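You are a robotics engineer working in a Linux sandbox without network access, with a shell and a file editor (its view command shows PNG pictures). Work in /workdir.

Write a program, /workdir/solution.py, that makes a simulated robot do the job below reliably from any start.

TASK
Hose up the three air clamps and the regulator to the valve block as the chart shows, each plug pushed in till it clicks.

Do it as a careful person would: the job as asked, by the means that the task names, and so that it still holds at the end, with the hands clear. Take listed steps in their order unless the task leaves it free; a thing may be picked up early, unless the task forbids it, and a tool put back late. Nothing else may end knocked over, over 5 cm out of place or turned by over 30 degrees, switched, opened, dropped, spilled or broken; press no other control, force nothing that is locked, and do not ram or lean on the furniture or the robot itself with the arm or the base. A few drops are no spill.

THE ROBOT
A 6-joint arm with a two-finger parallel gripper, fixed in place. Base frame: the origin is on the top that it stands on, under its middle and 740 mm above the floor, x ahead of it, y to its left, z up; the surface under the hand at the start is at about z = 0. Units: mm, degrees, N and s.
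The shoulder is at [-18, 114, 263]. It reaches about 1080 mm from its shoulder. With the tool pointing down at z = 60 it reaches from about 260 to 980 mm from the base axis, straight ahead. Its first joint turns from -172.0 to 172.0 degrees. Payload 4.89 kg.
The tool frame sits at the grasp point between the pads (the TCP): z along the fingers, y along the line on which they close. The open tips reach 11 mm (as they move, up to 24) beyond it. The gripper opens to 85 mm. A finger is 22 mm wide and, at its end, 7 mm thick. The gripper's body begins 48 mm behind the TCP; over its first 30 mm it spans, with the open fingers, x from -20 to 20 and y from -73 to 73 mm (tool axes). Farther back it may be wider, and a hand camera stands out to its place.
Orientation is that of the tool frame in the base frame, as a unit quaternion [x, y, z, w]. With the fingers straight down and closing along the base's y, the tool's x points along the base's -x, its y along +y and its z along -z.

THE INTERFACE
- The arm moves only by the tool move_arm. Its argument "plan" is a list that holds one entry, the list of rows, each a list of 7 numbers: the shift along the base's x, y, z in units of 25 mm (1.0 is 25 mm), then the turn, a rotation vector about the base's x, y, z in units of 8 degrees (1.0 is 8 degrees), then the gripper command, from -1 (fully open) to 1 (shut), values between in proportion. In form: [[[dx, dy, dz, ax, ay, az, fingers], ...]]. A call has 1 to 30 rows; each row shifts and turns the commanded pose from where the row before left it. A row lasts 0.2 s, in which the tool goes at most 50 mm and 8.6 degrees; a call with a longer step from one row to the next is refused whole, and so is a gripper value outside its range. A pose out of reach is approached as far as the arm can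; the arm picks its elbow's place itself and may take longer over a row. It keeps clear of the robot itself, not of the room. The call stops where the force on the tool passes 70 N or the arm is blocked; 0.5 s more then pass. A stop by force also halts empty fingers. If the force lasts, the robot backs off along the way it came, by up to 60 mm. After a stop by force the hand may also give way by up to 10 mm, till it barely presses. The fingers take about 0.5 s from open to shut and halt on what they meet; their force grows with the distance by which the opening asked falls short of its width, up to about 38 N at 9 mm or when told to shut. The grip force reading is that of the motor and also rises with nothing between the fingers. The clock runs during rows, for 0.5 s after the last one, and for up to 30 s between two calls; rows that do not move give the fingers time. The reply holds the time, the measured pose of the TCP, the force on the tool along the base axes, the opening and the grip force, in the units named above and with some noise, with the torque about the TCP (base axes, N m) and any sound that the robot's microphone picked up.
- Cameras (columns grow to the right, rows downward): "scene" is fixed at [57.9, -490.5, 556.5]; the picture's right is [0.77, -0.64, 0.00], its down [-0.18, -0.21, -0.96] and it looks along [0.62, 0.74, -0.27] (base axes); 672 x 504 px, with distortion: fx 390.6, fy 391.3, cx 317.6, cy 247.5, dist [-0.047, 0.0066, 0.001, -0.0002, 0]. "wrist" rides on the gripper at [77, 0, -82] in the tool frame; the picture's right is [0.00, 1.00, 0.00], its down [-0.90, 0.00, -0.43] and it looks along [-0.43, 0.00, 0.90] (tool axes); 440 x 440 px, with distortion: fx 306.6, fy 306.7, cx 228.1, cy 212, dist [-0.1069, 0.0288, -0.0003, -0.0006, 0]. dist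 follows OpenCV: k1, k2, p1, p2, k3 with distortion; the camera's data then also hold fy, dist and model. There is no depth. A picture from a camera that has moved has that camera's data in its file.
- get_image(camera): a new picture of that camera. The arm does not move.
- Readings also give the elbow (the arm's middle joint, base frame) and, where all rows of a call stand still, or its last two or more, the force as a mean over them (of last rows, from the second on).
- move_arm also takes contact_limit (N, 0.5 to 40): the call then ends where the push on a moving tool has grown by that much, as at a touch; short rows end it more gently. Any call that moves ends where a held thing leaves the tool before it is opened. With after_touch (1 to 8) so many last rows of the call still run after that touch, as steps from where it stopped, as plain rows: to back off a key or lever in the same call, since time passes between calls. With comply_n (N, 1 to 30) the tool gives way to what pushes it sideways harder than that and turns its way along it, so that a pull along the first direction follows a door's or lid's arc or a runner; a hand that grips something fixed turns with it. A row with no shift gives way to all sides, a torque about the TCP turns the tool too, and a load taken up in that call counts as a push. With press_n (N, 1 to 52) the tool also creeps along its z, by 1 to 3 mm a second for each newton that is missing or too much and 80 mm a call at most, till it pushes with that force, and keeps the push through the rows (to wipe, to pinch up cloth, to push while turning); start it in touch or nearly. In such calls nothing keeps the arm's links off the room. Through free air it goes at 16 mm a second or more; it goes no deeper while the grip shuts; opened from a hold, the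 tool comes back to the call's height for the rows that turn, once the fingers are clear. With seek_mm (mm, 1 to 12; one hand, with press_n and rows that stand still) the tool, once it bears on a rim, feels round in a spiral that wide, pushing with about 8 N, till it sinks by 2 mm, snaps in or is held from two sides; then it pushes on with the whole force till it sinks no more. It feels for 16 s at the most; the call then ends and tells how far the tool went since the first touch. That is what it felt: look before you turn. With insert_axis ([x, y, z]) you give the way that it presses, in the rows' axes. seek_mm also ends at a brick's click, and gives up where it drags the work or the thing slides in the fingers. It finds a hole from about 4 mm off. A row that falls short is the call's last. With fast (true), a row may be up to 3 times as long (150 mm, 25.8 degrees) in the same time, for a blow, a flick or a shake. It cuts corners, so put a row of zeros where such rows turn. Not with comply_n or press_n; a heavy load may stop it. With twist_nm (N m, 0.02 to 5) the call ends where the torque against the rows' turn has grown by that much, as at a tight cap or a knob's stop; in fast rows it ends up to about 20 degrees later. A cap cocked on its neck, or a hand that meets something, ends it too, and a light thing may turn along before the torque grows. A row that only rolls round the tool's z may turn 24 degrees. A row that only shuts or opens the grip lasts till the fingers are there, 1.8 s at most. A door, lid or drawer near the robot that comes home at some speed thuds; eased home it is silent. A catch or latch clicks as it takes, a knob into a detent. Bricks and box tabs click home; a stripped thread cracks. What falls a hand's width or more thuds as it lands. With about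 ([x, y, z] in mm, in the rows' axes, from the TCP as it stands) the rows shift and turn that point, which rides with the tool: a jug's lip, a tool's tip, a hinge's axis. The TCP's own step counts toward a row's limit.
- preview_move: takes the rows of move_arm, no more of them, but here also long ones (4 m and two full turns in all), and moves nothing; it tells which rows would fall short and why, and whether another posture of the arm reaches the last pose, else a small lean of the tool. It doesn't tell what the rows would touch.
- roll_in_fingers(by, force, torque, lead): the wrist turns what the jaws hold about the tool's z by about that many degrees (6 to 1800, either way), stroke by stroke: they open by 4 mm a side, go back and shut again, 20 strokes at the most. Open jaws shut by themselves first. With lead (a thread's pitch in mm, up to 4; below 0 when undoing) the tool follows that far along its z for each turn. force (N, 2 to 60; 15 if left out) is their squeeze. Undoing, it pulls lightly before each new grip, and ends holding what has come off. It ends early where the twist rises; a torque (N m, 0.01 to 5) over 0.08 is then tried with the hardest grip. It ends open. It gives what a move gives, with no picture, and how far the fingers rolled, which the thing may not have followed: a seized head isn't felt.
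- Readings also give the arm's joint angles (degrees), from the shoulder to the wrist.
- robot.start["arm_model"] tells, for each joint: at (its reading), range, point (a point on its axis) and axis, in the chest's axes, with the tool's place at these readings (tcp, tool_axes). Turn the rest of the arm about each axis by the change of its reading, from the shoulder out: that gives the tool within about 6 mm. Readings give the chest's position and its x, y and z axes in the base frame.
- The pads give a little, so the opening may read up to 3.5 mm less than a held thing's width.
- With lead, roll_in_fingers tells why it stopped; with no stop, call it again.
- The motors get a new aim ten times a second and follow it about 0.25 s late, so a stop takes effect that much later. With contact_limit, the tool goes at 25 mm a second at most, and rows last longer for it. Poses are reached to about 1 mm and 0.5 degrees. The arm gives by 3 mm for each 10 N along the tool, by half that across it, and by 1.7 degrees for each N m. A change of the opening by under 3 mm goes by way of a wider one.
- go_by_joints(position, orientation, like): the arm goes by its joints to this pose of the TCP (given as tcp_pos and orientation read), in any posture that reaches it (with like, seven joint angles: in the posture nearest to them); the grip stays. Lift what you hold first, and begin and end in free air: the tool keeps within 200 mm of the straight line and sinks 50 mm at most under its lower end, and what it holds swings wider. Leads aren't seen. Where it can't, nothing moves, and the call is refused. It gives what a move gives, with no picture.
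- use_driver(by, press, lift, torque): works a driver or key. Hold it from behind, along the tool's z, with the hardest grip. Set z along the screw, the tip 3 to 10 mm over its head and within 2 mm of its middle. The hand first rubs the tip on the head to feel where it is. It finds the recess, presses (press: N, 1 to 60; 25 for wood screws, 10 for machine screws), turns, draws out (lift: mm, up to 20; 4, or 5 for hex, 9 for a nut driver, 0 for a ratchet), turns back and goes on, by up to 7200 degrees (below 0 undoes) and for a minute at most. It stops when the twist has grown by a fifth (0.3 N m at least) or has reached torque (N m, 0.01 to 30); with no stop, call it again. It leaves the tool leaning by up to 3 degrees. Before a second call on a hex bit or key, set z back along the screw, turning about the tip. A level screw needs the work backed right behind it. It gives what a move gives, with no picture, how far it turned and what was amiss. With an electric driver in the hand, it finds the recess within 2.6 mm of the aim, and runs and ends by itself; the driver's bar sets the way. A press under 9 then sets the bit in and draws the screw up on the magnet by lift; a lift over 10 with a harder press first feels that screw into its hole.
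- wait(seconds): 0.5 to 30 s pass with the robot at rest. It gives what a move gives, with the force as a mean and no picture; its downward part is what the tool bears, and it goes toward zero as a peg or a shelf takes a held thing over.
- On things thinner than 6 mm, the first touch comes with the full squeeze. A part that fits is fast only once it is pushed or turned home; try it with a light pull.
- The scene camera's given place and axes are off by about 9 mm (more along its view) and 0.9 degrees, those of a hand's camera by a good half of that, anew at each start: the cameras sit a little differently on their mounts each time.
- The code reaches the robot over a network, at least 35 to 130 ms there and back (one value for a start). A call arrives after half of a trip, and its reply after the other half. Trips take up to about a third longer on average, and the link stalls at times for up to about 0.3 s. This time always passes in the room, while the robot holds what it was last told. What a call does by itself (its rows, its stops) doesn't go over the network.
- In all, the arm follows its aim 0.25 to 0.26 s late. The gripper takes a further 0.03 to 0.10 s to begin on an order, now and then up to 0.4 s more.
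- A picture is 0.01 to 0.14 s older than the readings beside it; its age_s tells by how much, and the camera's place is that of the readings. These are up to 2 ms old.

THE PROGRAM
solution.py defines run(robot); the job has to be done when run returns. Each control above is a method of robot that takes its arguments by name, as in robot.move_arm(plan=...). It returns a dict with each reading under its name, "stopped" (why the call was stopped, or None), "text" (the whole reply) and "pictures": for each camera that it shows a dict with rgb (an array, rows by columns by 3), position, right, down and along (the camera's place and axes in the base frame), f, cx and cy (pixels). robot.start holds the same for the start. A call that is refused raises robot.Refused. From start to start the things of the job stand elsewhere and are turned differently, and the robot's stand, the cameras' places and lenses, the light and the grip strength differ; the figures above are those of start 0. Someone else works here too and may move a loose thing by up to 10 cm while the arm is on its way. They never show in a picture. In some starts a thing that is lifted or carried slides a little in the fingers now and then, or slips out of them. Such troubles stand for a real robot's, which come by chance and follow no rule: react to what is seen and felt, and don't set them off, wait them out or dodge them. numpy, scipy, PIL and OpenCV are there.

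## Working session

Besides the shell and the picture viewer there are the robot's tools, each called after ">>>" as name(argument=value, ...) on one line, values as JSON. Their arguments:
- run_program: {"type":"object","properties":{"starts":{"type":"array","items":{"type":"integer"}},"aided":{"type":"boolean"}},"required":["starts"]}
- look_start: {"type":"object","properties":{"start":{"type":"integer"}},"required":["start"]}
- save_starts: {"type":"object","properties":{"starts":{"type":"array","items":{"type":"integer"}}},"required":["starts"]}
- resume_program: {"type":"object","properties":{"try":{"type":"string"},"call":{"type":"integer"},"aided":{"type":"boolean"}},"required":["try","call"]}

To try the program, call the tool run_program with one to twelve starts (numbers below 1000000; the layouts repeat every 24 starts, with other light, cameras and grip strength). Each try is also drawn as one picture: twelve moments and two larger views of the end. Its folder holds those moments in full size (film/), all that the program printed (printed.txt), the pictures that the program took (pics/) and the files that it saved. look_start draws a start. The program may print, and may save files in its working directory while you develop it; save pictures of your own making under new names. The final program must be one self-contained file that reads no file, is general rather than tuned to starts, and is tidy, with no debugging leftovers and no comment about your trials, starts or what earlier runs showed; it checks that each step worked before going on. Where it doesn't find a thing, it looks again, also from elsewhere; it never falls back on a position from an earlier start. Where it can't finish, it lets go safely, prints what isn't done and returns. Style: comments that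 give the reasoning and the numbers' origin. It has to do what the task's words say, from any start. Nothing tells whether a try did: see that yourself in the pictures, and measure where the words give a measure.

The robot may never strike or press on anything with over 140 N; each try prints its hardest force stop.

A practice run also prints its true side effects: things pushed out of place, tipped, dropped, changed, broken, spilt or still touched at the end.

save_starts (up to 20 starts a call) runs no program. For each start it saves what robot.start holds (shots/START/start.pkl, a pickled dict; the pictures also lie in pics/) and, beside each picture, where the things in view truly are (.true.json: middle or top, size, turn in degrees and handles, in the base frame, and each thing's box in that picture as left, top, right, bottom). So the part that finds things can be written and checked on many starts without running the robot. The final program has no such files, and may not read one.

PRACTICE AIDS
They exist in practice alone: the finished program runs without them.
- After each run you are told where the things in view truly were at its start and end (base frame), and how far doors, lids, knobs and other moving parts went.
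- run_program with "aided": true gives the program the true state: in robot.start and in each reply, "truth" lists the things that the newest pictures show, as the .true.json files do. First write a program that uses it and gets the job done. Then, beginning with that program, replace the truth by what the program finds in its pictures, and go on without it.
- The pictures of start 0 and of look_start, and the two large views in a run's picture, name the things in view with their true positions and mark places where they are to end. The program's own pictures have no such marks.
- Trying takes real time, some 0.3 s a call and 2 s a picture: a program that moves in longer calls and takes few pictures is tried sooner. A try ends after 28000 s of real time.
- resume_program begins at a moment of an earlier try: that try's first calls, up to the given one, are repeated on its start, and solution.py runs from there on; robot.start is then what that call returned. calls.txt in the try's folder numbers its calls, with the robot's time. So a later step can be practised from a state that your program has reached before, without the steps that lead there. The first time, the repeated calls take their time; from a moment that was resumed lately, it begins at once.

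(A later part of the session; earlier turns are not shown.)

View /workdir/dev/m1.png

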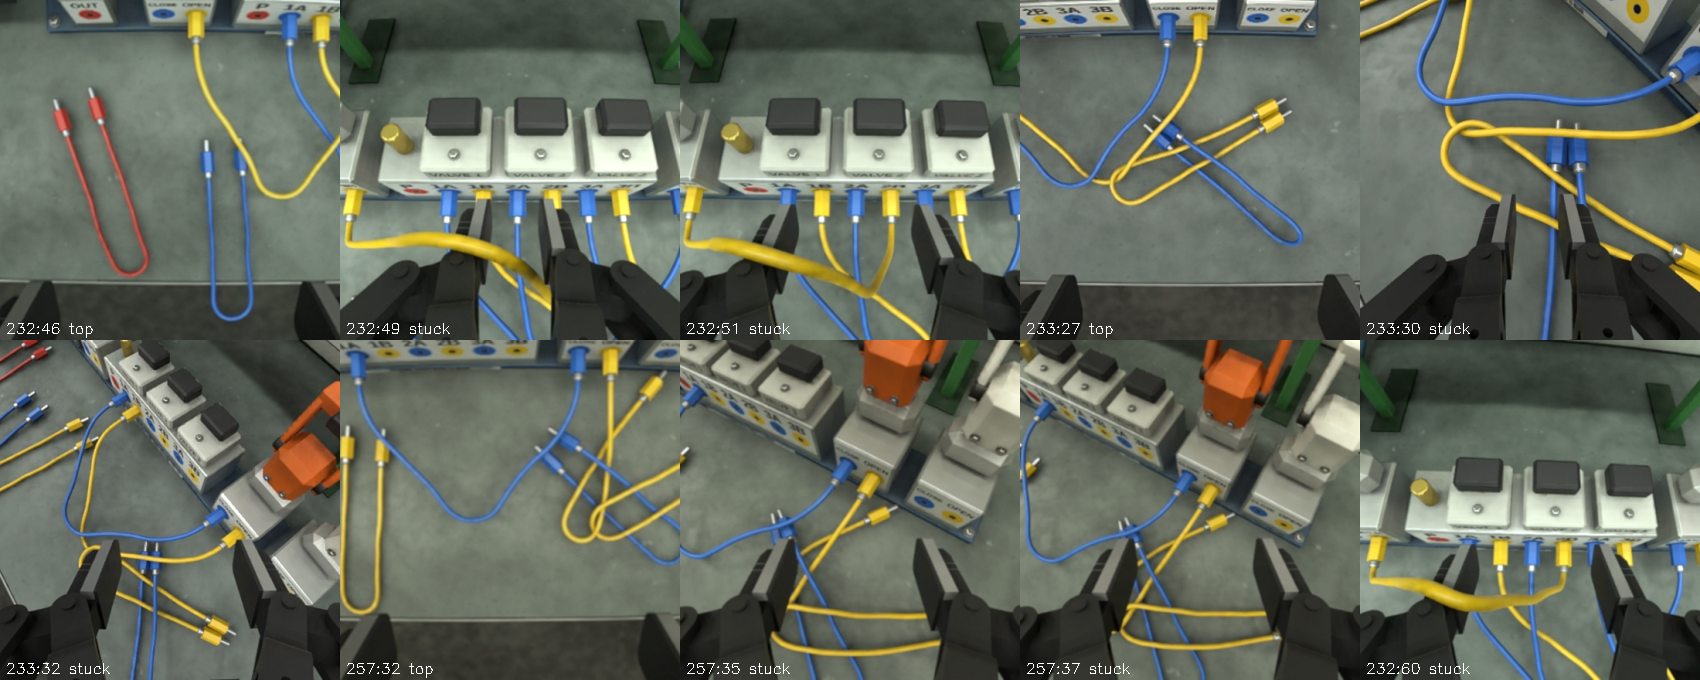

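```bash
cd /workdir/dev; ls; wc -l p_*.py; cat p_job.py
```

```text
__pycache__
ba0.py
bak
brief.py
build.py
col.py
current.txt
data.py
ev.py
head.txt
kin.py
l1.txt
l2.txt
lib0.py
m1.png
m2.png
mont.py
p_arm.py
p_base.py
p_grasp.py
p_job.py
p_kin.py
p_rail.py
p_see.py
p_setup.py
p_survey.py
resume.py
resume.txt
t1.py
t_af.py
t_after.py
t_all.py
t_chart.py
t_comb.py
t_depth.py
t_det.py
t_gap.py
t_hid.py
t_lay.py
t_layouts.py
t_legs.py
t_lev.py
t_pin.py
t_r3.py
t_reach.py
t_reach2.py
t_seat.py
t_see.py
t_slant.py
t_sm2.py
t_smoke.py
t_sv.py
t_trace.py
t_tw.py
t_why.py
tops.py
tri.py
wrapper.py
x_af.py
x_comb.py
x_go.py
x_lift.py
x_seek.py
z.png
  110 p_arm.py
  145 p_base.py
  210 p_grasp.py
  701 p_job.py
   37 p_kin.py
  110 p_rail.py
  232 p_see.py
   71 p_setup.py
  170 p_survey.py
 1786 total
from p_survey import *  #DEV
import pickle, copy, os  #DEV
LOG = {'ev': [], 'states': [], 'calls': 0}  #DEV
def note(*a):  #DEV
    def slim(v):  #DEV
        v = copy.copy(v); v.__dict__.pop('tints', None); return v  #DEV
    a = (a[0], [slim(v) for v in a[1]] if isinstance(a[1], list) else slim(a[1])) + a[2:]  #DEV
    os.makedirs('ev', exist_ok=True); pickle.dump(a, open(f"ev/{len(LOG['ev'])}.pkl", 'wb')); LOG['ev'].append(None)  #DEV
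def save():  #DEV
    pickle.dump(LOG, open('log.pkl', 'wb'))  #DEV

CARRY = 68.0  # the fingers' lowest edge on the way to a port: the held plug clears those at 59
PULL_LIMIT = 7.0  # N; a plug comes out of its port at about 9
AWKWARD = 11  # a grasp's cost; a free plug's is 0, that of one wedged between two others about this
BENCH_EDGE = -330.0  # in front of the ports
PROUD = 1.2  # a plug that is home is seen within 1 mm of the face


@dataclass
class Errand:
    """A loose plug and the port that it is for."""

    plug: Plug
    span: tuple
    port: int
    hose: Hose = None  # None if the other end is in already
    plug_in: bool = True  # else it is only to be laid in a better place

    def other(self):
        return sum(self.span) - self.port


class Job:
    def __init__(self, robot):
        self.arm = Arm(robot)
        self.plugged = set()
        self.clicked = set()
        self.floor = 1.0  # the bench's height as the fingers feel it, in the rail's frame
        self.spoilt = []  # grasps that came to nothing
        self.balked = []  # plugs for which no grasp was found
        self.refused = []  # ports to which a plug was brought that sat badly in the fingers
        self.laid = []  # for which port a plug was laid down, and where
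        self.swung = []  # the spans whose hoses were swung
        self.rail, self.spans, self.core, self.centre = None, [], [], 0.0

    def set_up(self):
        self.rail = calibrate(self.arm, locate_rail(self.arm))
        self.spans = read_chart(self.arm, self.rail)
        self.core = sorted(sorted(self.spans, key=lambda span: sum(a < span[1] and span[0] < b for a, b in self.spans))[-2:])
        self.centre = PORT_U[np.ravel(self.core)].mean()
        LOG.update(rail=self.rail, mount=self.arm.mount, start=dict(self.arm.robot.start, pictures=None))  #DEV

    def done(self):
        return [span for span in self.spans if set(span) <= self.plugged]

    def inner(self, span):
        return min(span, key=lambda port: abs(PORT_U[port] - self.centre))

    def lane(self, span):
        """Where the hose for a span is expected: they are shared out evenly along the rail."""
        rank = sorted(self.spans, key=lambda each: PORT_U[list(each)].mean()).index(span)
        return np.linspace(PORT_U[0], PORT_U[-1], len(self.spans))[rank]

    def setbacks(self):
        return len(self.spoilt) + len(self.balked)

    def overhead(self, span):
        """The spans that hang over the bench, or will before this one's turn comes."""
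        return set(self.done() + self.core * (span not in self.core)) - {span}

    # Moving among the hoses

    def corner(self):
        """Where the fingers' lowest edge is: (u, n, height over the bench)."""
        place, turn = self.arm.pose()
        return self.rail.local(place + turn.apply(FINGER_CORNER)) - self.floor * UP

    def slacken(self):
        """After a stop, follow the pull on the hand a little way; without one, draw back from the rail."""
        pull = self.arm.force() * [1, 1, 0] - 2 * self.rail.n
        print('  stopped', self.corner().round(), self.rail.local(self.rail.origin + self.arm.force()).round())  #DEV
        self.arm.shift(10 * pull / np.linalg.norm(pull), step=5, contact_limit=PULL_LIMIT)
        return pull

    def withdraw(self):
        """Take the empty fingers out from among the hoses along their own length, which scoops none up.
        If a hose holds them from behind, they go on straight up."""
        back = self.arm.aim[1].apply([0, 0, -1])
        way = back / max(back[2], 0.5) if back @ self.rail.n < 0 else UP
        for limit in (4, 4, 4, PULL_LIMIT, 20):
            if self.corner()[2] > CARRY - 3 or self.arm.shift((CARRY - self.corner()[2]) * way, step=5, contact_limit=limit):
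                return
            if self.slacken() @ way < 0:
                way = UP

    def rise(self):
        """Up to where the hand can turn freely, and back from the ports. False if it is held fast.

        A hanging hose can catch on the step behind a pad, so the hand feels its way up till it is
        further from the ports than half a hose is long. Given slack, the hose springs off."""
        self.withdraw()
        arm = self.arm
        for limit in (5, 5, 5, PULL_LIMIT, 15, 30):
            _, n, z = self.corner()
            height = max(130, PORT_HEIGHT + np.sqrt(max(240 ** 2 - n ** 2, 0)) * bool(self.plugged))
            if z > height - 10 or arm.shift((height - z) * UP - np.clip(n + 45, 0, 15) * self.rail.n, step=5, contact_limit=limit):
                return True
            print('  hooked', self.corner().round(), arm.force().round()); note('stuck', arm.look())  #DEV
            arm.shift(40 * self.rail.n * (self.corner()[1] < -110) + (CARRY + 15 - self.corner()[2]) * UP, step=5, opening=60, contact_limit=PULL_LIMIT)
            place, turn = arm.aim
            arm.go(*[(place + turn.apply([0, aside, 0]), turn) for aside in (20, -20, 0)], step=5, contact_limit=PULL_LIMIT)
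        return False

    # Looking

    def survey(self, u):
        """Look the bench over round `u`, and put right what is known of the ports in view."""
        if not self.rise():
            raise GiveUp("a hose is caught on the hand")
        survey = Survey(self.rail, look_down(self.arm, self.rail, u))
        gaps = {port: survey.gap(port) for port in range(len(PORTS)) if survey.shows(port)}
        before = set(self.plugged)  #DEV
        self.plugged = (self.plugged - set(gaps)) | {port for port, gap in gaps.items() if gap is not None}
        self.clicked &= self.plugged
        survey.tethers = [port for span in self.spans for port in span if set(span) & self.plugged == {port}]
        survey.gaps = gaps
        print(f"#{len(LOG['ev'])} c{LOG['calls']} t{self.arm.reply['clock']:.0f} survey {u:.0f}", *[f'LOST {p}' for p in before - self.plugged], *[f"gap{p}={gaps.get(p)}" for p in self.plugged - self.clicked])  #DEV
        note('top', survey.views, set(self.plugged)); LOG['states'].append((LOG['calls'], set(self.plugged), self.floor))  #DEV
        return survey

    def inspect(self, plug, behind):
        """The bench round a plug from three near views and the plug on it, or None if it is not there."""
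        rail, angle = self.rail, np.clip(plug.angle, -35, 35)
        ahead, right = heading(rail.yaw + angle), heading(rail.yaw + angle - 90)
        for lean, roll in product((45, 35, 25, 10, 0), (0, -10, -20, 10, 20)):
            # With the camera 200 mm over the plug, the open fingers stay above the hanging hoses.
            eye = rail.at(*plug.at(-behind), 215)
            poses = [turned(camera_pose(eye + shift, rail.yaw + angle, lean), eye * [1, 1, 0], roll * ahead)
                     for shift in (0, -40 * right - 22 * ahead, 40 * right - 22 * ahead)]
            if self.arm.reaches(*poses, bent=15) and all(room(rail, (), pose, 85) > 5 for pose in poses):
                break
        else:
            return None
        views = []
        for pose in poses[::-1]:
            self.arm.go(pose, opening=85, rest=2)
            views.insert(0, self.arm.look())
        best, sharpest = None, 0
        for height in AXIS_HEIGHT + np.array([0, 7, 14, 21, 28, 36, 44]):
            bench = Bench(rail, views, height)
            for found in bench.plugs(plug.colour, plug.place):
                sharpness = bench.sharpness(found) + found.score / 2 - np.linalg.norm(found.place - plug.place) / 100
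                if sharpness > sharpest + 0.03:
                    best, sharpest = (bench, found), sharpness
            if sharpest > 1.28:
                break
        note('hover', views, plug, best and best[1], set(self.plugged))  #DEV
        return best

    def find_grasp(self, errand, survey):
        """Look closely at the plug and plan how to take it. If that is dear, its tube may serve."""
        arm, plug = self.arm, errand.plug
        keep_out = [(a, b) for a, b in self.done() if not a < errand.port < b or not errand.plug_in and errand.span not in self.core]
        outward = np.sign(PORT_U[list(errand.span)].mean() - self.centre)
        leans = [lean for lean in (45, 35, 25) if errand.plug_in and self.port_roll(errand.port, lean) is not None]
        balks = sum(np.linalg.norm(other.place - plug.place) < 20 for other in self.balked)
        seen = self.inspect(plug, (5, 50, -30)[balks % 3])
        grasp = seen and plan_grasp(arm, self.plugged, *seen, leans, self.spoilt, keep_out, outward, survey.draped(plug))
        # A plug that is not in the near views may have been moved, so the survey is only trusted the second time.
        if (seen or balks) and not (grasp and grasp.cost < AWKWARD):
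            pinches = [replace(each, cost=each.cost + 5.5 - each.forward / 40 + max([0] + [depth_under(span, each.place) / 3 for span in keep_out]))
                       for each in survey.pinches(plug)]
            pinch = best_grasp(arm, self.plugged, pinches, self.spoilt, hanging(survey.levels[0]))
            print('  options', grasp, pinch)  #DEV
            grasp = min(filter(None, (grasp, pinch)), key=lambda each: each.cost, default=None)
        if not grasp:
            print('  no grasp', plug, seen and seen[1])  #DEV
            self.balked.append(plug)
        return grasp

    # Taking and laying down

    def height_of(self, grasp):
        return (self.arm.pose()[0] - grasp.pose(self.floor)[0])[2]

    def holding(self, grasp):
        return self.arm.reply["opening"] > (13 if grasp.part == "body" else 3.5)

    def pick(self, grasp):
        """Carry out a grasp and raise the plug over the lying ones. False if it came up empty."""
        arm, raised, parting = self.arm, grasp.raised, any(grasp.entry != grasp.back)
        openings = WEDGE_OPENINGS if grasp.tight else (grasp.opening,)

        def pose(height, offset=0.0):
            return grasp.pose(self.floor + height, offset)

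        # The fingers narrow before they come down, so as not to shut on a hose that stands high.
        arm.go(arm.aim, arm.aim, pose(HOVER + 10, grasp.entry), opening=0 if parting else openings[0], rest=3)
        down = arm.go(pose(SKIM + raised, grasp.entry), step=5, contact_limit=12)
        if down and parting:
            down = arm.go(pose(SKIM + raised, grasp.back), step=5, contact_limit=PULL_LIMIT)
            arm.fingers(openings[0] * down)
        if down and grasp.tight:
            # The fingers ride down the plug's flanks under a light push and shove the neighbour off as they open.
            arm.go(pose(raised + 5), step=1.5, contact_limit=2.5)
            for opening in openings[1:]:
                aside = 1.5 * heading(self.rail.yaw + grasp.angle + 90)
                place, turn = arm.aim
                arm.go(*[(place + side * aside, turn) for side in (0, 0, 1, -1, 1, -1, 0)], step=1.5, opening=opening, press_n=4, insert_axis=[0, 0, -1])
                print(f'  wedge {self.height_of(grasp):.1f} f{np.linalg.norm(arm.force()):.0f}', end='')  #DEV
            arm.relax(-UP)
            arm.shift(0.8 * UP * (self.height_of(grasp) < 1), rest=1)
        elif down and (raised or grasp.back.any()):
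            arm.go(pose(max(raised - 2, 0.8)), step=2, contact_limit=8)
        elif down and arm.go(pose(6), step=3, contact_limit=12):
            arm.go(pose(-4), step=1, contact_limit=4)
            if abs(self.height_of(grasp)) < 2 and not grasp.roll:
                self.floor += self.height_of(grasp) / 2
                arm.shift(0.8 * UP, rest=1)
            else:
                # Hoses that lean on the fingers can feel like the bench.
                arm.go(pose(0.8), step=1.5, contact_limit=8)
        f = arm.force()  #DEV
        low = down and self.height_of(grasp) < raised + 9
        if low:
            arm.fingers(0, 4)
        if low and raised and grasp.final and self.holding(grasp):
            # A plug that hangs nose down is pressed level on the bench, in a grip that lets it turn.
            print(f"  level h{self.height_of(grasp):.1f} w{arm.reply['opening']}", end='')  #DEV
            arm.fingers(arm.reply["opening"] - 1)
            arm.go(pose(-3), step=1.5, contact_limit=15)
            arm.relax(-UP)
            arm.fingers(0, 4)
        grasp.height, width = self.height_of(grasp), arm.reply["opening"]
        # The body is 17 mm across its corners and 15 across its flats; stem and tube are 8.
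        held = low and (13.5 < width < 20 if grasp.part == "body" else 3.5 < width < 15)
        grasp.final = grasp.final and grasp.height < 3 and width < 18.2
        print("  pick", grasp.plug, grasp, f"h{grasp.height:.1f} f{np.linalg.norm(f):.0f} w{width}", '' if held else 'MISS', '' if grasp.final else 'move')  #DEV
        clear = max(SKIM + raised, grasp.height)
        if held:
            arm.go(pose(clear, grasp.back), step=5, contact_limit=PULL_LIMIT)
            return self.holding(grasp)
        note('miss', arm.look())  #DEV
        self.spoilt.append(grasp)
        if low:
            arm.fingers(max(grasp.opening, width + 5))
        if down and grasp.entry.any():
            arm.go(pose(clear, grasp.back), pose(clear, grasp.entry), step=5, contact_limit=PULL_LIMIT)
        return False

    def lift(self, grasp):
        """Take the held plug up past the hanging hoses, and out from under the plugged ones."""
        way_out = grasp.way_out
        if any(abs(PORT_U[port] - grasp.plug.at(20)[0]) < 35 for port in self.plugged):
            way_out = way_out - [0, max(0, grasp.plug.at(STEM_TIP)[1] + way_out[1] + 42)]
        return self.arm.go(*(grasp.pose(self.floor + height, way_out) for height in (SKIM + 4, CARRY)), step=5, contact_limit=PULL_LIMIT)

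    def resting_places(self, errand, survey, by_tube=False, draped=False):
        """Places, headings and costs for a plug that is to lie in the open, and to go to its port
< truncated lines 335-510 >
...in [(12, 25), (8, 0)])
        if not (self.lift(grasp) and arm.go(above, step=5, contact_limit=PULL_LIMIT) and arm.go(before, step=5, rest=2, contact_limit=12)):
            print('  carry stopped', str(arm.reply['stopped'])[11:60], self.corner().round()); note('stuck', arm.look())  #DEV
            return False
        view, expected = arm.look(), np.array([PORT_U[port], -8 - STEM_TIP])
        seen = Bench(rail, [view], PORT_HEIGHT).refine(Plug(PORT_COLOUR[port], expected, 0))
        miss = seen.place - expected
        note('hand', view, port, seen)  #DEV
        msg = f"  {PORT_NAME[port]} r{roll} seen {miss.round(1)} {seen.angle:.0f} s{seen.score:.2f} f{np.linalg.norm(arm.force()):.1f}"  #DEV
        # Held by its last 7 mm only, a plug swivels out of the pads when it is pushed.
        askew = (miss[1] > 7 or abs(seen.angle) > 8) and self.refused.count(port) < 2
        if askew or seen.score < 0.4 or not self.holding(grasp):
            print(msg, 'BAD')  #DEV
            self.refused.append(port)
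            return False
        # The pads centre the plug better than the picture shows it; only its place along them is read.
        touching, turn = arm.aim[0] + (8 - miss[1]) * rail.n + (grasp.height - 0.8) * UP, arm.aim[1]
        for seek in ({}, {"seek_mm": 5}, {"seek_mm": 9}):
            arm.go((touching - 4 * rail.n, turn), step=5, rest=1)
            clicked = self.push(rest=18, press_n=20, **seek) or bool(seek) and self.push(rest=18, press_n=20)
            # Without a click, a stem that still bears on the face shows under 6 mm of give.
            entered = (arm.pose()[0] - touching) @ rail.n > 8
            msg += f" | {(rail.local(arm.pose()[0]) - rail.local(touching)).round(1)} {clicked}"  #DEV
            if entered and not clicked:
                clicked = self.press_home(port)
                msg += f" home {clicked}"  #DEV
            arm.relax(rail.n)
            if clicked or not self.holding(grasp):
                break
            note('stuck', arm.look())  #DEV
            arm.shift(((touching - arm.pose()[0]) @ rail.n - 6) * rail.n, step=3, contact_limit=15)
            if entered:
                break
        print(msg)  #DEV
        if clicked:
            arm.fingers(25)
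            self.plugged.add(port)
            self.clicked.add(port)
        return clicked

    def reseat(self, port, gap):
        """Grip a plug that is in its port, but perhaps not home, and push it."""
        arm = self.arm
        lean = next((lean for lean in (45, 35, 25) if self.port_roll(port, lean) is not None), 45)
        above, at = (self.port_pose(port, lean, self.port_roll(port, lean) or 0, gap + HEX_HALF_LENGTH - STEM_TIP, lift) for lift in (40, 0))
        arm.go((above[0] + 60 * UP - 20 * self.rail.n, above[1]), above, opening=26, rest=1)
        if arm.go(at, step=3, contact_limit=12):
            arm.fingers(0, 4)
            if arm.reply["opening"] > 13:
                # One that is still latched goes home without a click, so the next look has to tell.
                if not self.push(rest=12, press_n=20):
                    self.press_home(port, regrips=(0,))
                self.clicked.add(port)
                arm.relax(self.rail.n)
            arm.fingers(25)
        print('  reseat', port, gap, port in self.clicked, arm.sounds[-2:], len(arm.sounds))  #DEV
        self.rise()

    # The whole job

    def bring(self, errand, survey):
        """Take a plug to its port or, if it cannot be gripped well enough for that, to a better place.
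        False if there is no way to grip it."""
        grasp = self.find_grasp(errand, survey)
        # Among hanging hoses an awkward grasp does more harm than laying the whole hose afresh.
        awkward = grasp and not grasp.final and grasp.cost > AWKWARD and errand.hose and self.done()
        if awkward and self.swing(errand.span, errand.hose, survey):
            return True
        if grasp and self.pick(grasp):
            if grasp.final:
                if self.insert(grasp, errand.port):
                    return True
                self.spoilt.append(grasp)
                if self.holding(grasp) and self.corner()[2] > SKIM + 10:
                    self.arm.shift((CARRY - self.corner()[2]) * UP - 25 * self.rail.n, step=5, contact_limit=PULL_LIMIT)
            if self.holding(grasp):
                self.lay_down(errand, grasp, survey)
        return bool(grasp)

    def find_hose(self, span, attempt, known=None):
        """A survey, and in it the loose hose that is to serve this span (or None). Later attempts look
        from other sides and reach further afield, but keep to a hose that is `known` from an earlier one."""
        aside = (0, -60, 60, 0, -160, 160, 0, -60, 60, 0, -350, 350)[attempt % 12]
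        expected, within = (known.place()[0], 200) if known else (self.lane(span), 150 + 30 * attempt)
        survey = self.survey(np.clip((known.place() - 100 * flat(known.axis))[0] + aside / 3 if known else expected + aside, -260, 480))
        hoses = [(abs(hose.place()[0] - expected) + 60 * (2 - len(hose.plugs)), hose) for hose in survey.hoses(PORT_COLOUR[span[0]])]
        off, hose = min(hoses, key=lambda each: each[0], default=(np.inf, None))
        print('  hose', hose, len(hoses))  #DEV
        return survey, hose if off < within else None

    def preparation(self, hose, span, port):
        """The errand that has to come before this hose's first end goes to the port, or None."""
        other = sum(span) - port
        plug, mate = hose.plugs[::np.sign(other - port)]
        # A free end less than 140 mm aside would be drawn in under the plugs that are already in.
        crowded = span not in self.core and (np.sign(other - port) * (mate.place[0] - PORT_U[port]) < 140
                                             or any(depth_under(each, mate.place) > -10 for each in self.overhead(span)))
        # A hose with crossed legs drags its free end along, unless the upper one is lifted across first.
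        if hose.upper is plug and crowded:
            return Errand(plug, span, port, hose, False)
        if hose.upper is mate or crowded:
            return Errand(mate, span, other, hose, False)
        return None

    def slant(self, hose, span):
        """By how many degrees the hose is turned with its bend towards the middle."""
        return hose.axis * np.sign(self.centre - self.lane(span))

    def clear_the_middle(self, span, innermost):
        """While nothing hangs over it yet, turn this span's hose out of the middle. The innermost one
        on either side is also uncrossed and moved aside."""
        inner, known = self.inner(span), None
        for attempt in range(4):
            survey, hose = self.find_hose(span, attempt, known)
            if hose and len(hose.plugs) == 2:
                known = hose
                # It would ride up on the hoses that it lies across, as those are plugged in.
                if self.slant(hose, span) > 45 and attempt < 2 and self.swing(span, hose, survey, gain=2):
                    continue
                plug = hose.plugs[span.index(inner)]
                errand = self.preparation(hose, span, inner)
                if not errand and (hose.upper or any(depth_under(each, plug.place) > 15 for each in self.core)):
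                    errand = Errand(plug, span, inner, hose, False)
                    # This move is only a help, and none if it heaps the plug on others.
                    if self.resting_places(errand, survey)[2].min() > 7:
                        return
                if not (innermost and errand and self.bring(errand, survey)):
                    return
            elif attempt:
                return

    def next_errands(self, hose, span, port, survey, prepare):
        """The errand that brings one end of this hose nearer to the port, and one for the other plug
        in case the first cannot be done. There are none if the whole hose has been swung instead."""
        other = sum(span) - port
        errands = [Errand(hose.plugs[span.index(each)], span, each, hose, each == port) for each in (port, other)]
        depth = max([depth_under(each, hose.course).max() for each in self.done()], default=-np.inf)
        # On a heap a tube stays under 26 mm; the hanging hoses are 32 mm up at their lowest.
        heights = survey.leg_heights(hose) if depth > -60 else (0, 0)
        low, high = sorted(heights)
        if high: print('  legs', *heights)  #DEV
        if high > 30 and low < 24:
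            # With one leg over a hanging hose and one under it, only the upper one goes inwards without winding round it.
            upper = np.argmax(heights)
            return [Errand(hose.plugs[upper], span, port, hose), Errand(hose.plugs[1 - upper], span, other, hose, False)]
        # The same winding threatens a hose that slants in under them, or lies far from its lane.
        misplaced = depth > 0 and abs(hose.axis) > 40 or self.done() and abs(hose.place()[0] - self.lane(span)) > 180
        if high <= 30 and misplaced and self.swing(span, hose, survey, gain=2):
            return []
        before = prepare and self.preparation(hose, span, port)
        return [before, replace(errands[before.port == port], plug_in=False)] if before else errands

    def first_end(self, span, port, either=False):
        """Get one end of a loose hose into this port; with `either`, into the other one if its plug
        is on top. Where that makes no headway, the other plug is moved or the hose is swung."""
        setbacks, known, halves = self.setbacks(), None, 0
        for attempt in range(18):
            if set(span) & self.plugged:
                break
            survey, hose = self.find_hose(span, attempt, known)
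            if not hose or set(span) & self.plugged:
                continue
            if len(hose.plugs) == 1:
                # Moving the plug that is in sight may draw the hidden one out; at worst, plugging it in does.
                halves += 1
                if halves > 4 or halves % 2 == 0:
                    self.bring(Errand(hose.plugs[0], span, port if halves > 4 else sum(span) - port, hose, halves > 4), survey)
                continue
            known = hose
            if attempt in (7, 13) or self.setbacks() > setbacks + 3:
                setbacks = self.setbacks()
                if self.swing(span, hose, survey):
                    continue
            if either and hose.upper:
                port = span[hose.plugs.index(hose.upper)]
            errands = self.next_errands(hose, span, port, survey, prepare=attempt < 15)
            stuck = attempt % 4 == 3 and self.setbacks() > setbacks
            any(self.bring(errand, survey) for errand in (errands[::-1] if stuck else errands))
        save()  #DEV

    def second_end(self, span):
        """Get the free end of a hose into its port."""
        balks = len(self.balked)
        for attempt in range(9):
            if len(set(span) & self.plugged) != 1 or len(self.balked) > balks + 3:
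                break
            tether, port = span if span[0] in self.plugged else span[::-1]
            survey = self.survey(PORT_U[tether] + np.sign(port - tether) * (110, 50, 170)[attempt % 3])
            if tether in survey.tethers:
                plug, margin = survey.mate(tether)
                if plug and margin > max(12 - 3 * attempt, 3):
                    self.bring(Errand(plug, span, port), survey)
        save()  #DEV

    def connect_core(self):
        """Connect the two hoses in the middle. A plug lifted from inside a hanging hose to a port
        outside it would hook the two together, so both outermost ports are filled first."""
        left, right = self.core
        self.first_end(left, left[0])
        if not set(right) & self.plugged:
            survey = self.survey(PORT_U[left[0]] + 110)
            mate = left[0] in survey.tethers and survey.mate(left[0])[0]
            # Where the two free ends would meet, there is room to bring the right hose's left plug over.
            crowded = mate and mate.place[0] > PORT_U[right[0]] + 68
            self.first_end(right, right[0 if crowded else 1], either=bool(crowded))
        for span in (right, left) if right[0] in self.plugged else (left, right):
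            self.second_end(span)

    def check(self):
        """Look at every port, and push home any plug that stands proud or was not heard to click."""
        for u in (360, 150, -80):
            for pushes_left in (2, 1, 0):
                gaps = self.survey(u).gaps
                self.clicked -= {port for port, gap in gaps.items() if gap is None or gap > PROUD}
                doubtful = (self.plugged - self.clicked) & set(gaps)
                if not (doubtful and pushes_left):
                    break
                for port in doubtful:
                    self.reseat(port, gaps[port])

    def connect_all(self):
        """From the middle outwards, so that each hose is brought in over those that are in already."""
        offsets = {span: PORT_U[list(span)].mean() - self.centre for span in self.spans if span not in self.core}
        sides = [sorted((span for span in offsets if side * offsets[span] > 0), key=lambda span: abs(offsets[span])) for side in (1, -1)]
        for spans in sides:
            for span in spans[::-1]:
                self.clear_the_middle(span, innermost=span == spans[0])
        for _ in range(3):
            self.connect_core()
            for span in sides[0] + sides[1]:
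                earlier = self.done()
                self.first_end(span, self.inner(span))
                # An earlier hose that has lost an end meanwhile is seen to before more come over it.
                for each in [span] + earlier:
                    self.second_end(each)
            self.check()
            if len(self.clicked) == len(PORTS):
                return

    def leave(self):
        """Set down whatever is still held, and take the hand clear."""
        if self.rail:
            if self.arm.grip == 1 and self.arm.reply["opening"] > 3.5:
                self.arm.shift((1.5 - self.corner()[2]) * UP, step=4, contact_limit=8)
                self.arm.fingers(25)
            self.rise()

    def report(self):
        undone = [f"{PORT_NAME[a]} to {PORT_NAME[b]}" for a, b in self.spans if not {a, b} <= self.clicked]
        if not self.spans:
            print("Not done: no hose is connected.")
        elif undone:
            print("Not done:", ", ".join(undone))
        else:
            print(f"All {len(self.spans)} hoses are connected as the chart shows, and every plug has clicked.")


def run(robot):
    job = Job(robot)
    try:
        job.set_up()
        job.connect_all()
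    except (GiveUp, robot.Refused) as reason:
        print("Stopped early:", reason)
    job.leave()
    job.report()
    print('RESULT', len(job.clicked), job.arm.reply['clock'], [s for s in job.arm.sounds if s != 'snap'])  #DEV
```

```bash
cd /workdir/dev; cat head.txt; cat p_base.py p_arm.py; cat build.py; cat brief.py
```

```text
"""Hose up the clamps and the regulator to the valve block as the chart shows.

The hand camera finds the ports and reads the chart. Before every plug the bench is looked over
again, so that whatever has slipped or been moved is simply found where it now lies. A plug is
gripped by its body, carried over the other hoses and pushed in until its click is heard.
Lengths are in mm, angles in degrees, forces in N.
"""
from dataclasses import dataclass, field, replace
from functools import cached_property
from itertools import combinations, product

import numpy as np
import cv2
from scipy import ndimage
from scipy.optimize import least_squares
from scipy.spatial import cKDTree
from scipy.spatial.transform import Rotation

UP = np.array([0.0, 0.0, 1.0])
COLOURS = ("red", "blue", "yellow")


class GiveUp(Exception):
    """The job cannot be carried on."""


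def heading(degrees):
    return np.array([np.cos(np.radians(degrees)), np.sin(np.radians(degrees)), 0.0])


def wrap(degrees):
    return (degrees + 180.0) % 360.0 - 180.0


def bearing(vector):
    return np.degrees(np.arctan2(vector[1], vector[0]))


def hand(yaw, lean):
    """Tool orientation whose fingers point `lean` degrees from straight down towards `yaw`.

    The fingers close level and across that heading; the camera is on the leading side.
    """
    ahead, s, c = heading(yaw), np.sin(np.radians(lean)), np.cos(np.radians(lean))
    x, z = ahead * c + UP * s, ahead * s - UP * c
    return Rotation.from_matrix(np.c_[x, np.cross(z, x), z])


class View:
    """A picture with its lens and its place. `mount` corrects the camera's seat on the hand:
    a shift (mm) and a rotation vector (degrees) in the camera's own axes."""

    def __init__(self, picture, mount=(0, 0, 0, 0, 0, 0)):
        self.rgb = np.asarray(picture["rgb"])
        self.K = np.array([[picture["f"], 0, picture["cx"]],
                           [0, picture.get("fy", picture["f"]), picture["cy"]], [0, 0, 1.0]])
        self.dist = np.array(picture.get("dist", np.zeros(5)), float)
        self.told_at = np.array(picture["position"], float)
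        self.told_axes = Rotation.from_matrix(np.c_[picture["right"], picture["down"], picture["along"]]).as_matrix()
        self.seat(mount)

    @cached_property
    def tints(self):
        return tints(self.rgb)

    def seat(self, mount):
        self.at = self.told_at + self.told_axes @ np.array(mount[:3], float)
        self.axes = self.told_axes @ Rotation.from_rotvec(np.array(mount[3:], float), degrees=True).as_matrix()

    def project(self, points):
        """Pixels of points; those behind or far beside the lens land outside the picture."""
        c = (np.asarray(points, float) - self.at) @ self.axes
        depth = np.maximum(c[..., 2], 1e-3)
        x, y = np.clip(c[..., 0] / depth, -2, 2), np.clip(c[..., 1] / depth, -2, 2)
        k1, k2, p1, p2, k3 = self.dist
        r2 = x * x + y * y
        gain = 1 + r2 * (k1 + r2 * (k2 + r2 * k3))
        u = x * gain + 2 * p1 * x * y + p2 * (r2 + 2 * x * x)
        v = y * gain + p1 * (r2 + 2 * y * y) + 2 * p2 * x * y
        pixels = np.stack([u * self.K[0, 0] + self.K[0, 2], v * self.K[1, 1] + self.K[1, 2]], -1)
        return np.where(c[..., 2:] > 1, pixels, -1000.0)

    def straighten(self, pixels):
        """Pixels as points on the plane one unit ahead of an ideal lens."""
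        return cv2.undistortPoints(np.asarray(pixels, float).reshape(-1, 1, 2), self.K, self.dist)[:, 0]

    def on_plane(self, pixels, origin, normal=UP):
        flat = self.straighten(pixels)
        rays = np.c_[flat, np.ones(len(flat))] @ self.axes.T
        reach = (np.asarray(origin) - self.at) @ normal / (rays @ normal)
        return self.at + rays * np.where(reach > 0, reach, 1e6)[:, None]

    def sees(self, points, margin=0):
        pixels = self.project(points)
        return np.all((pixels >= margin) & (pixels <= np.array(self.rgb.shape[1::-1]) - 1 - margin), -1)

    def sample(self, image, points):
        """Values of an image of this view at a 2-D array of points; 0 outside it."""
        return cv2.remap(image, self.project(points).astype(np.float32), None, cv2.INTER_LINEAR)


def tints(rgb):
    """How strongly each pixel shows each hose colour: about 1 on a plug, 0 on anything grey.

    The colour cast is taken out first: most of any picture here is grey. The strength is the
    saturation, which hardly depends on the light (0.6 on all three plastics). Hue limits lie
    halfway to the nearest other paint, the orange clamp and the green frames.
    """
    pixels = rgb[::4, ::4].reshape(-1, 3).astype(np.float32) + 1
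    pixels = pixels[(pixels.max(1) < 250) & (pixels.mean(1) >= np.percentile(pixels.mean(1), 30))]
    cast = np.median(pixels / pixels.mean(1, keepdims=True), 0)
    r, g, b = np.moveaxis(rgb.astype(np.float32) / cast, -1, 0)
    bright = np.maximum(np.maximum(r, g), b) + 12
    warm = (g - b) / np.maximum(r - b, 1)
    cool = (g - r) / np.maximum(b - r, 1)
    chromas = {"red": (r - np.maximum(g, b)) * (warm < 0.2) * (warm > -0.4),
               "yellow": (r - b) * (warm > 0.5) * (warm < 1.15),
               "blue": (b - r) * (cool > -0.05) * (cool < 0.65)}
    result = {}
    for colour, chroma in chromas.items():
        chroma = np.maximum(chroma * (bright > 45), 0).astype(np.float32)
        # Blur widens what is saturated, so an edge is put where the chroma is down to about half.
        share = chroma / (cv2.dilate(chroma, np.ones((5, 5))) + 1)
        result[colour] = (np.clip(chroma / bright / 0.5, 0, 1) * np.clip((share - 0.25) / 0.35, 0, 1)).astype(np.float32)
    return result


def rough_hose_area(views):
    """Middle of the hoses on the bench and the direction in which they are spread, or None.

    Yellow is used since nothing else on the bench has it. Its lines on the chart are told apart
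    by their white ground.
    """
    cells = []
    for view in views:
        bright = view.rgb.max(2)
        ground = cv2.medianBlur(view.rgb.min(2), 15)
        rows, cols = np.nonzero((view.tints["yellow"] > 0.55) & (ground < 0.72 * bright))
        if len(rows):
            points = view.on_plane(np.c_[cols, rows], 5 * UP)[:, :2]
            cells += list(np.round(points[np.linalg.norm(points, axis=1) < 1100] / 10))
    if len(cells) < 20:
        return None
    cells = np.unique(cells, axis=0) * 10
    # Keep the densest patch of the size that three hoses lying abreast can have.
    tree = cKDTree(cells)
    middle = cells[np.argmax(tree.query_ball_point(cells, 250, return_length=True))]
    for _ in range(3):
        patch = cells[tree.query_ball_point(middle, 350)]
        middle = patch.mean(0)
    spread = np.linalg.svd(patch - middle, full_matrices=False)[2][0]
    return np.r_[middle, 0], bearing(spread if spread @ middle > 0 else -spread)
from p_kin import *  #DEV

# The camera's seat in the tool frame and its lean towards the fingers, from the robot's data sheet.
CAMERA_AT = np.array([77.0, 0.0, -82.0])
CAMERA_LEAN = 25.5


def camera_pose(eye, yaw, lean=CAMERA_LEAN):
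    """Tool pose that puts the hand camera at `eye`; with the default lean it looks straight down."""
    turn = hand(yaw, lean)
    return np.asarray(eye) - turn.apply(CAMERA_AT), turn


def turned(pose, pivot, rotation_vector):
    """The pose swung about a point (degrees)."""
    turn = Rotation.from_rotvec(rotation_vector, degrees=True)
    return pivot + turn.apply(pose[0] - pivot), turn * pose[1]


class Arm:
    """Moves in absolute poses. Rows are relative to the commanded pose, so that is kept here."""

    def __init__(self, robot):
        self.robot = robot
        self.reply = robot.start
        self.kinematics = Kinematics(robot.start)
        self.aim = self.pose()
        self.grip = 1 - 2 * min(self.reply["opening"], 85) / 85
        self.mount = np.zeros(6)
        self.sounds = []

    def pose(self):
        return np.array(self.reply["tcp_pos"], float), Rotation.from_quat(self.reply["orientation"])

    def force(self):
        return np.array(self.reply.get("mean force", self.reply["ft_force"]), float)

    def reaches(self, *poses, bent=30):
        """Whether the poses leave the elbow bent by so many degrees and the arm clear of itself.
        A flatter upper arm would come down on the clamps, which end 50 mm below the shoulder."""
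        joints = np.array(self.reply["joint angles"], float)[self.kinematics.real]
        for pose in poses:
            joints = self.kinematics.solve(pose, joints)
            if joints is None or joints[1] > 82 or not bent < joints[2] < 150 or joints[4] < 15 or abs(joints[5]) > 165:
                return False
        return True

    def send(self, rows, **options):
        """Run rows of (shift in mm, turn in degrees). Returns False if they did not all run."""
        for first in range(0, len(rows), 30):
            part = rows[first:first + 30]
            plan = [[*map(float, np.r_[np.divide(d, 25), np.divide(w, 8)]), float(self.grip)] for d, w in part]
            self.reply = self.robot.move_arm(plan=[plan], **options)
            if self.reply.get("heard"):
                self.sounds.append(str(self.reply["heard"]))
            for d, w in part:
                self.aim = self.aim[0] + d, Rotation.from_rotvec(w, degrees=True) * self.aim[1]
            place, turn = self.pose()
            astray = np.linalg.norm(place - self.aim[0]) > 8 or (turn * self.aim[1].inv()).magnitude() > 0.06
            if self.reply["stopped"] or astray or "press_n" in options:
                if "contact_limit" not in options and "press_n" not in options:  #DEV
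                    print("STOP", self.reply["stopped"], astray, place, self.aim[0].round(), self.reply["joint angles"])  #DEV
                self.aim = place, turn
                return False
        return True

    def rows_to(self, poses, step):
        rows, (p0, r0) = [], self.aim
        for p, r in poses:
            d, w = np.asarray(p) - p0, (r * r0.inv()).as_rotvec(degrees=True)
            count = int(np.ceil(max(np.linalg.norm(d) / step, np.linalg.norm(w) / min(8, step / 3), 1)))
            rows += [(d / count, w / count)] * count
            p0, r0 = np.asarray(p), r
        return rows

    def go(self, *poses, step=45, opening=None, rest=0, **options):
        """Straight lines through the poses, `step` mm a row; `rest` still rows let the arm settle."""
        if opening is not None:
            self.grip = 1 - 2 * opening / 85
        return self.send(self.rows_to(poses, step) + [(np.zeros(3), np.zeros(3))] * rest, **options)

    def shift(self, by, **options):
        return self.go((self.aim[0] + by, self.aim[1]), **options)

    def relax(self, way):
        """After a push the aim lies deeper than the tool. Ease off, then take the aim from the tool."""
        for _ in range(4):
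            push = -self.force() @ way
            if push < 2:
                break
            self.shift(-0.2 * push * way, rest=2)
        self.aim = self.pose()

    def fingers(self, opening, rows=3):
        self.go(opening=opening, rest=rows)

    def swing(self, pose):
        """Up, round the first joint and down. A straight line could fold the elbow out backwards."""
        (p0, r0), (p1, r1) = self.aim, pose
        hub = self.kinematics.points[0] * [1, 1, 0] + max(p0[2] + 30, p1[2]) * UP
        radii = [np.linalg.norm((p - hub)[:2]) for p in (p0, p1)]
        start, sweep = bearing(p0 - hub), bearing(p1 - hub) - bearing(p0 - hub)
        turn = (r1 * r0.inv()).as_rotvec()
        arc = [(hub + np.interp(t, [0, 1], radii) * heading(start + t * sweep), Rotation.from_rotvec(t * turn) * r0)
               for t in np.linspace(0, 1, 7)]
        return self.go(*arc, pose, opening=85, rest=1)

    def look(self, camera="wrist"):
        picture = self.robot.get_image(camera=camera)["pictures"][camera]
        return View(picture, self.mount) if camera == "wrist" else View(picture)
import re,sys
parts=[]
for f in 'p_base p_kin p_arm p_rail p_setup p_see p_grasp p_survey p_job'.split():
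    lines=[l for l in open(f'/workdir/dev/{f}.py').read().split('\n') if not l.rstrip().endswith('#DEV') and l.strip()!='ok = \\']
    parts.append('\n'.join(lines).strip('\n'))
text=open('/workdir/dev/head.txt').read()+'\n\n\n'.join(parts)+'\n'
open(sys.argv[1],'w').write(text)
import sys,re,glob
# compact view: drop the steps that went through at the first go
for run in sys.argv[1:]:
    run,_,rng=run.partition(':'); lo,hi=(map(int,rng.split('-')) if rng else (0,999))
    t=open(glob.glob(f'/workdir/runs/{run}*/out.txt')[0]).read()
    t=re.sub(r'STOP None True.*\n','',t)
    t=re.sub(r'  crossed.*\n','',t); t=re.sub(r' seen \[.*?\] -?\d+ s\S+ f\S+','',t) if 0 else t
    blocks=re.split(r'\n(?=#)',t); print('==',run); 
    for b in blocks[1:]:
        k=int(re.match(r'#(\d+)',b).group(1))
        if not lo<=k<=hi: continue
        ok=re.search(r'  ([A-Z0-9 ]+) r-?\d+ seen.*?\| \[[^\]]*\] True$',b) and b.count('|  ')+b.count('| [')==1 and '!' not in b and 'LOST' not in b and 'STOP' not in b
        if ok and not rng: print(b.split()[0],re.search(r'  ([A-Z0-9 ]+) r-?\d+ seen',b).group(1),re.search(r'pick (\S+)',b).group(1).split('|')[0]+')',end='; '); continue
        b=re.sub(r' c\d+ t\d+','',b); b=re.sub(r'seen \[.*?\] -?\d+ s\S+ f\S+ \| \[[^\]]*\] True','OK',b); b=re.sub(r' \| \[[^\]]*\]','|',b); b=re.sub(r'seen \[.*?\] -?\d+ s\S+ f\S+','',b)
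        b=re.sub(r'\|[01]\.\d\d\)',lambda m:')' if float(m.group(0)[1:5])>0.85 else m.group(0),b); b=b.replace(' e[0. 0.]','').replace(' y0 r0','').replace(' y0 r0.0','').replace('survey ','s')
        b=re.sub(r'STOP (.{0,70}).*',r'STOP \1',b)
        if 'no grasp' in b and 'pick' not in b:
            key=re.search(r'no grasp (\w)\((-?\d+)',b); key=(key.group(1),int(key.group(2))//12)
            if key==globals().get('last'): print('#%d same;'%k,end=' '); continue
            last=key
        print('\n'+re.sub(r'\s+',' ',b)[:330],end='; ')
    print()
```

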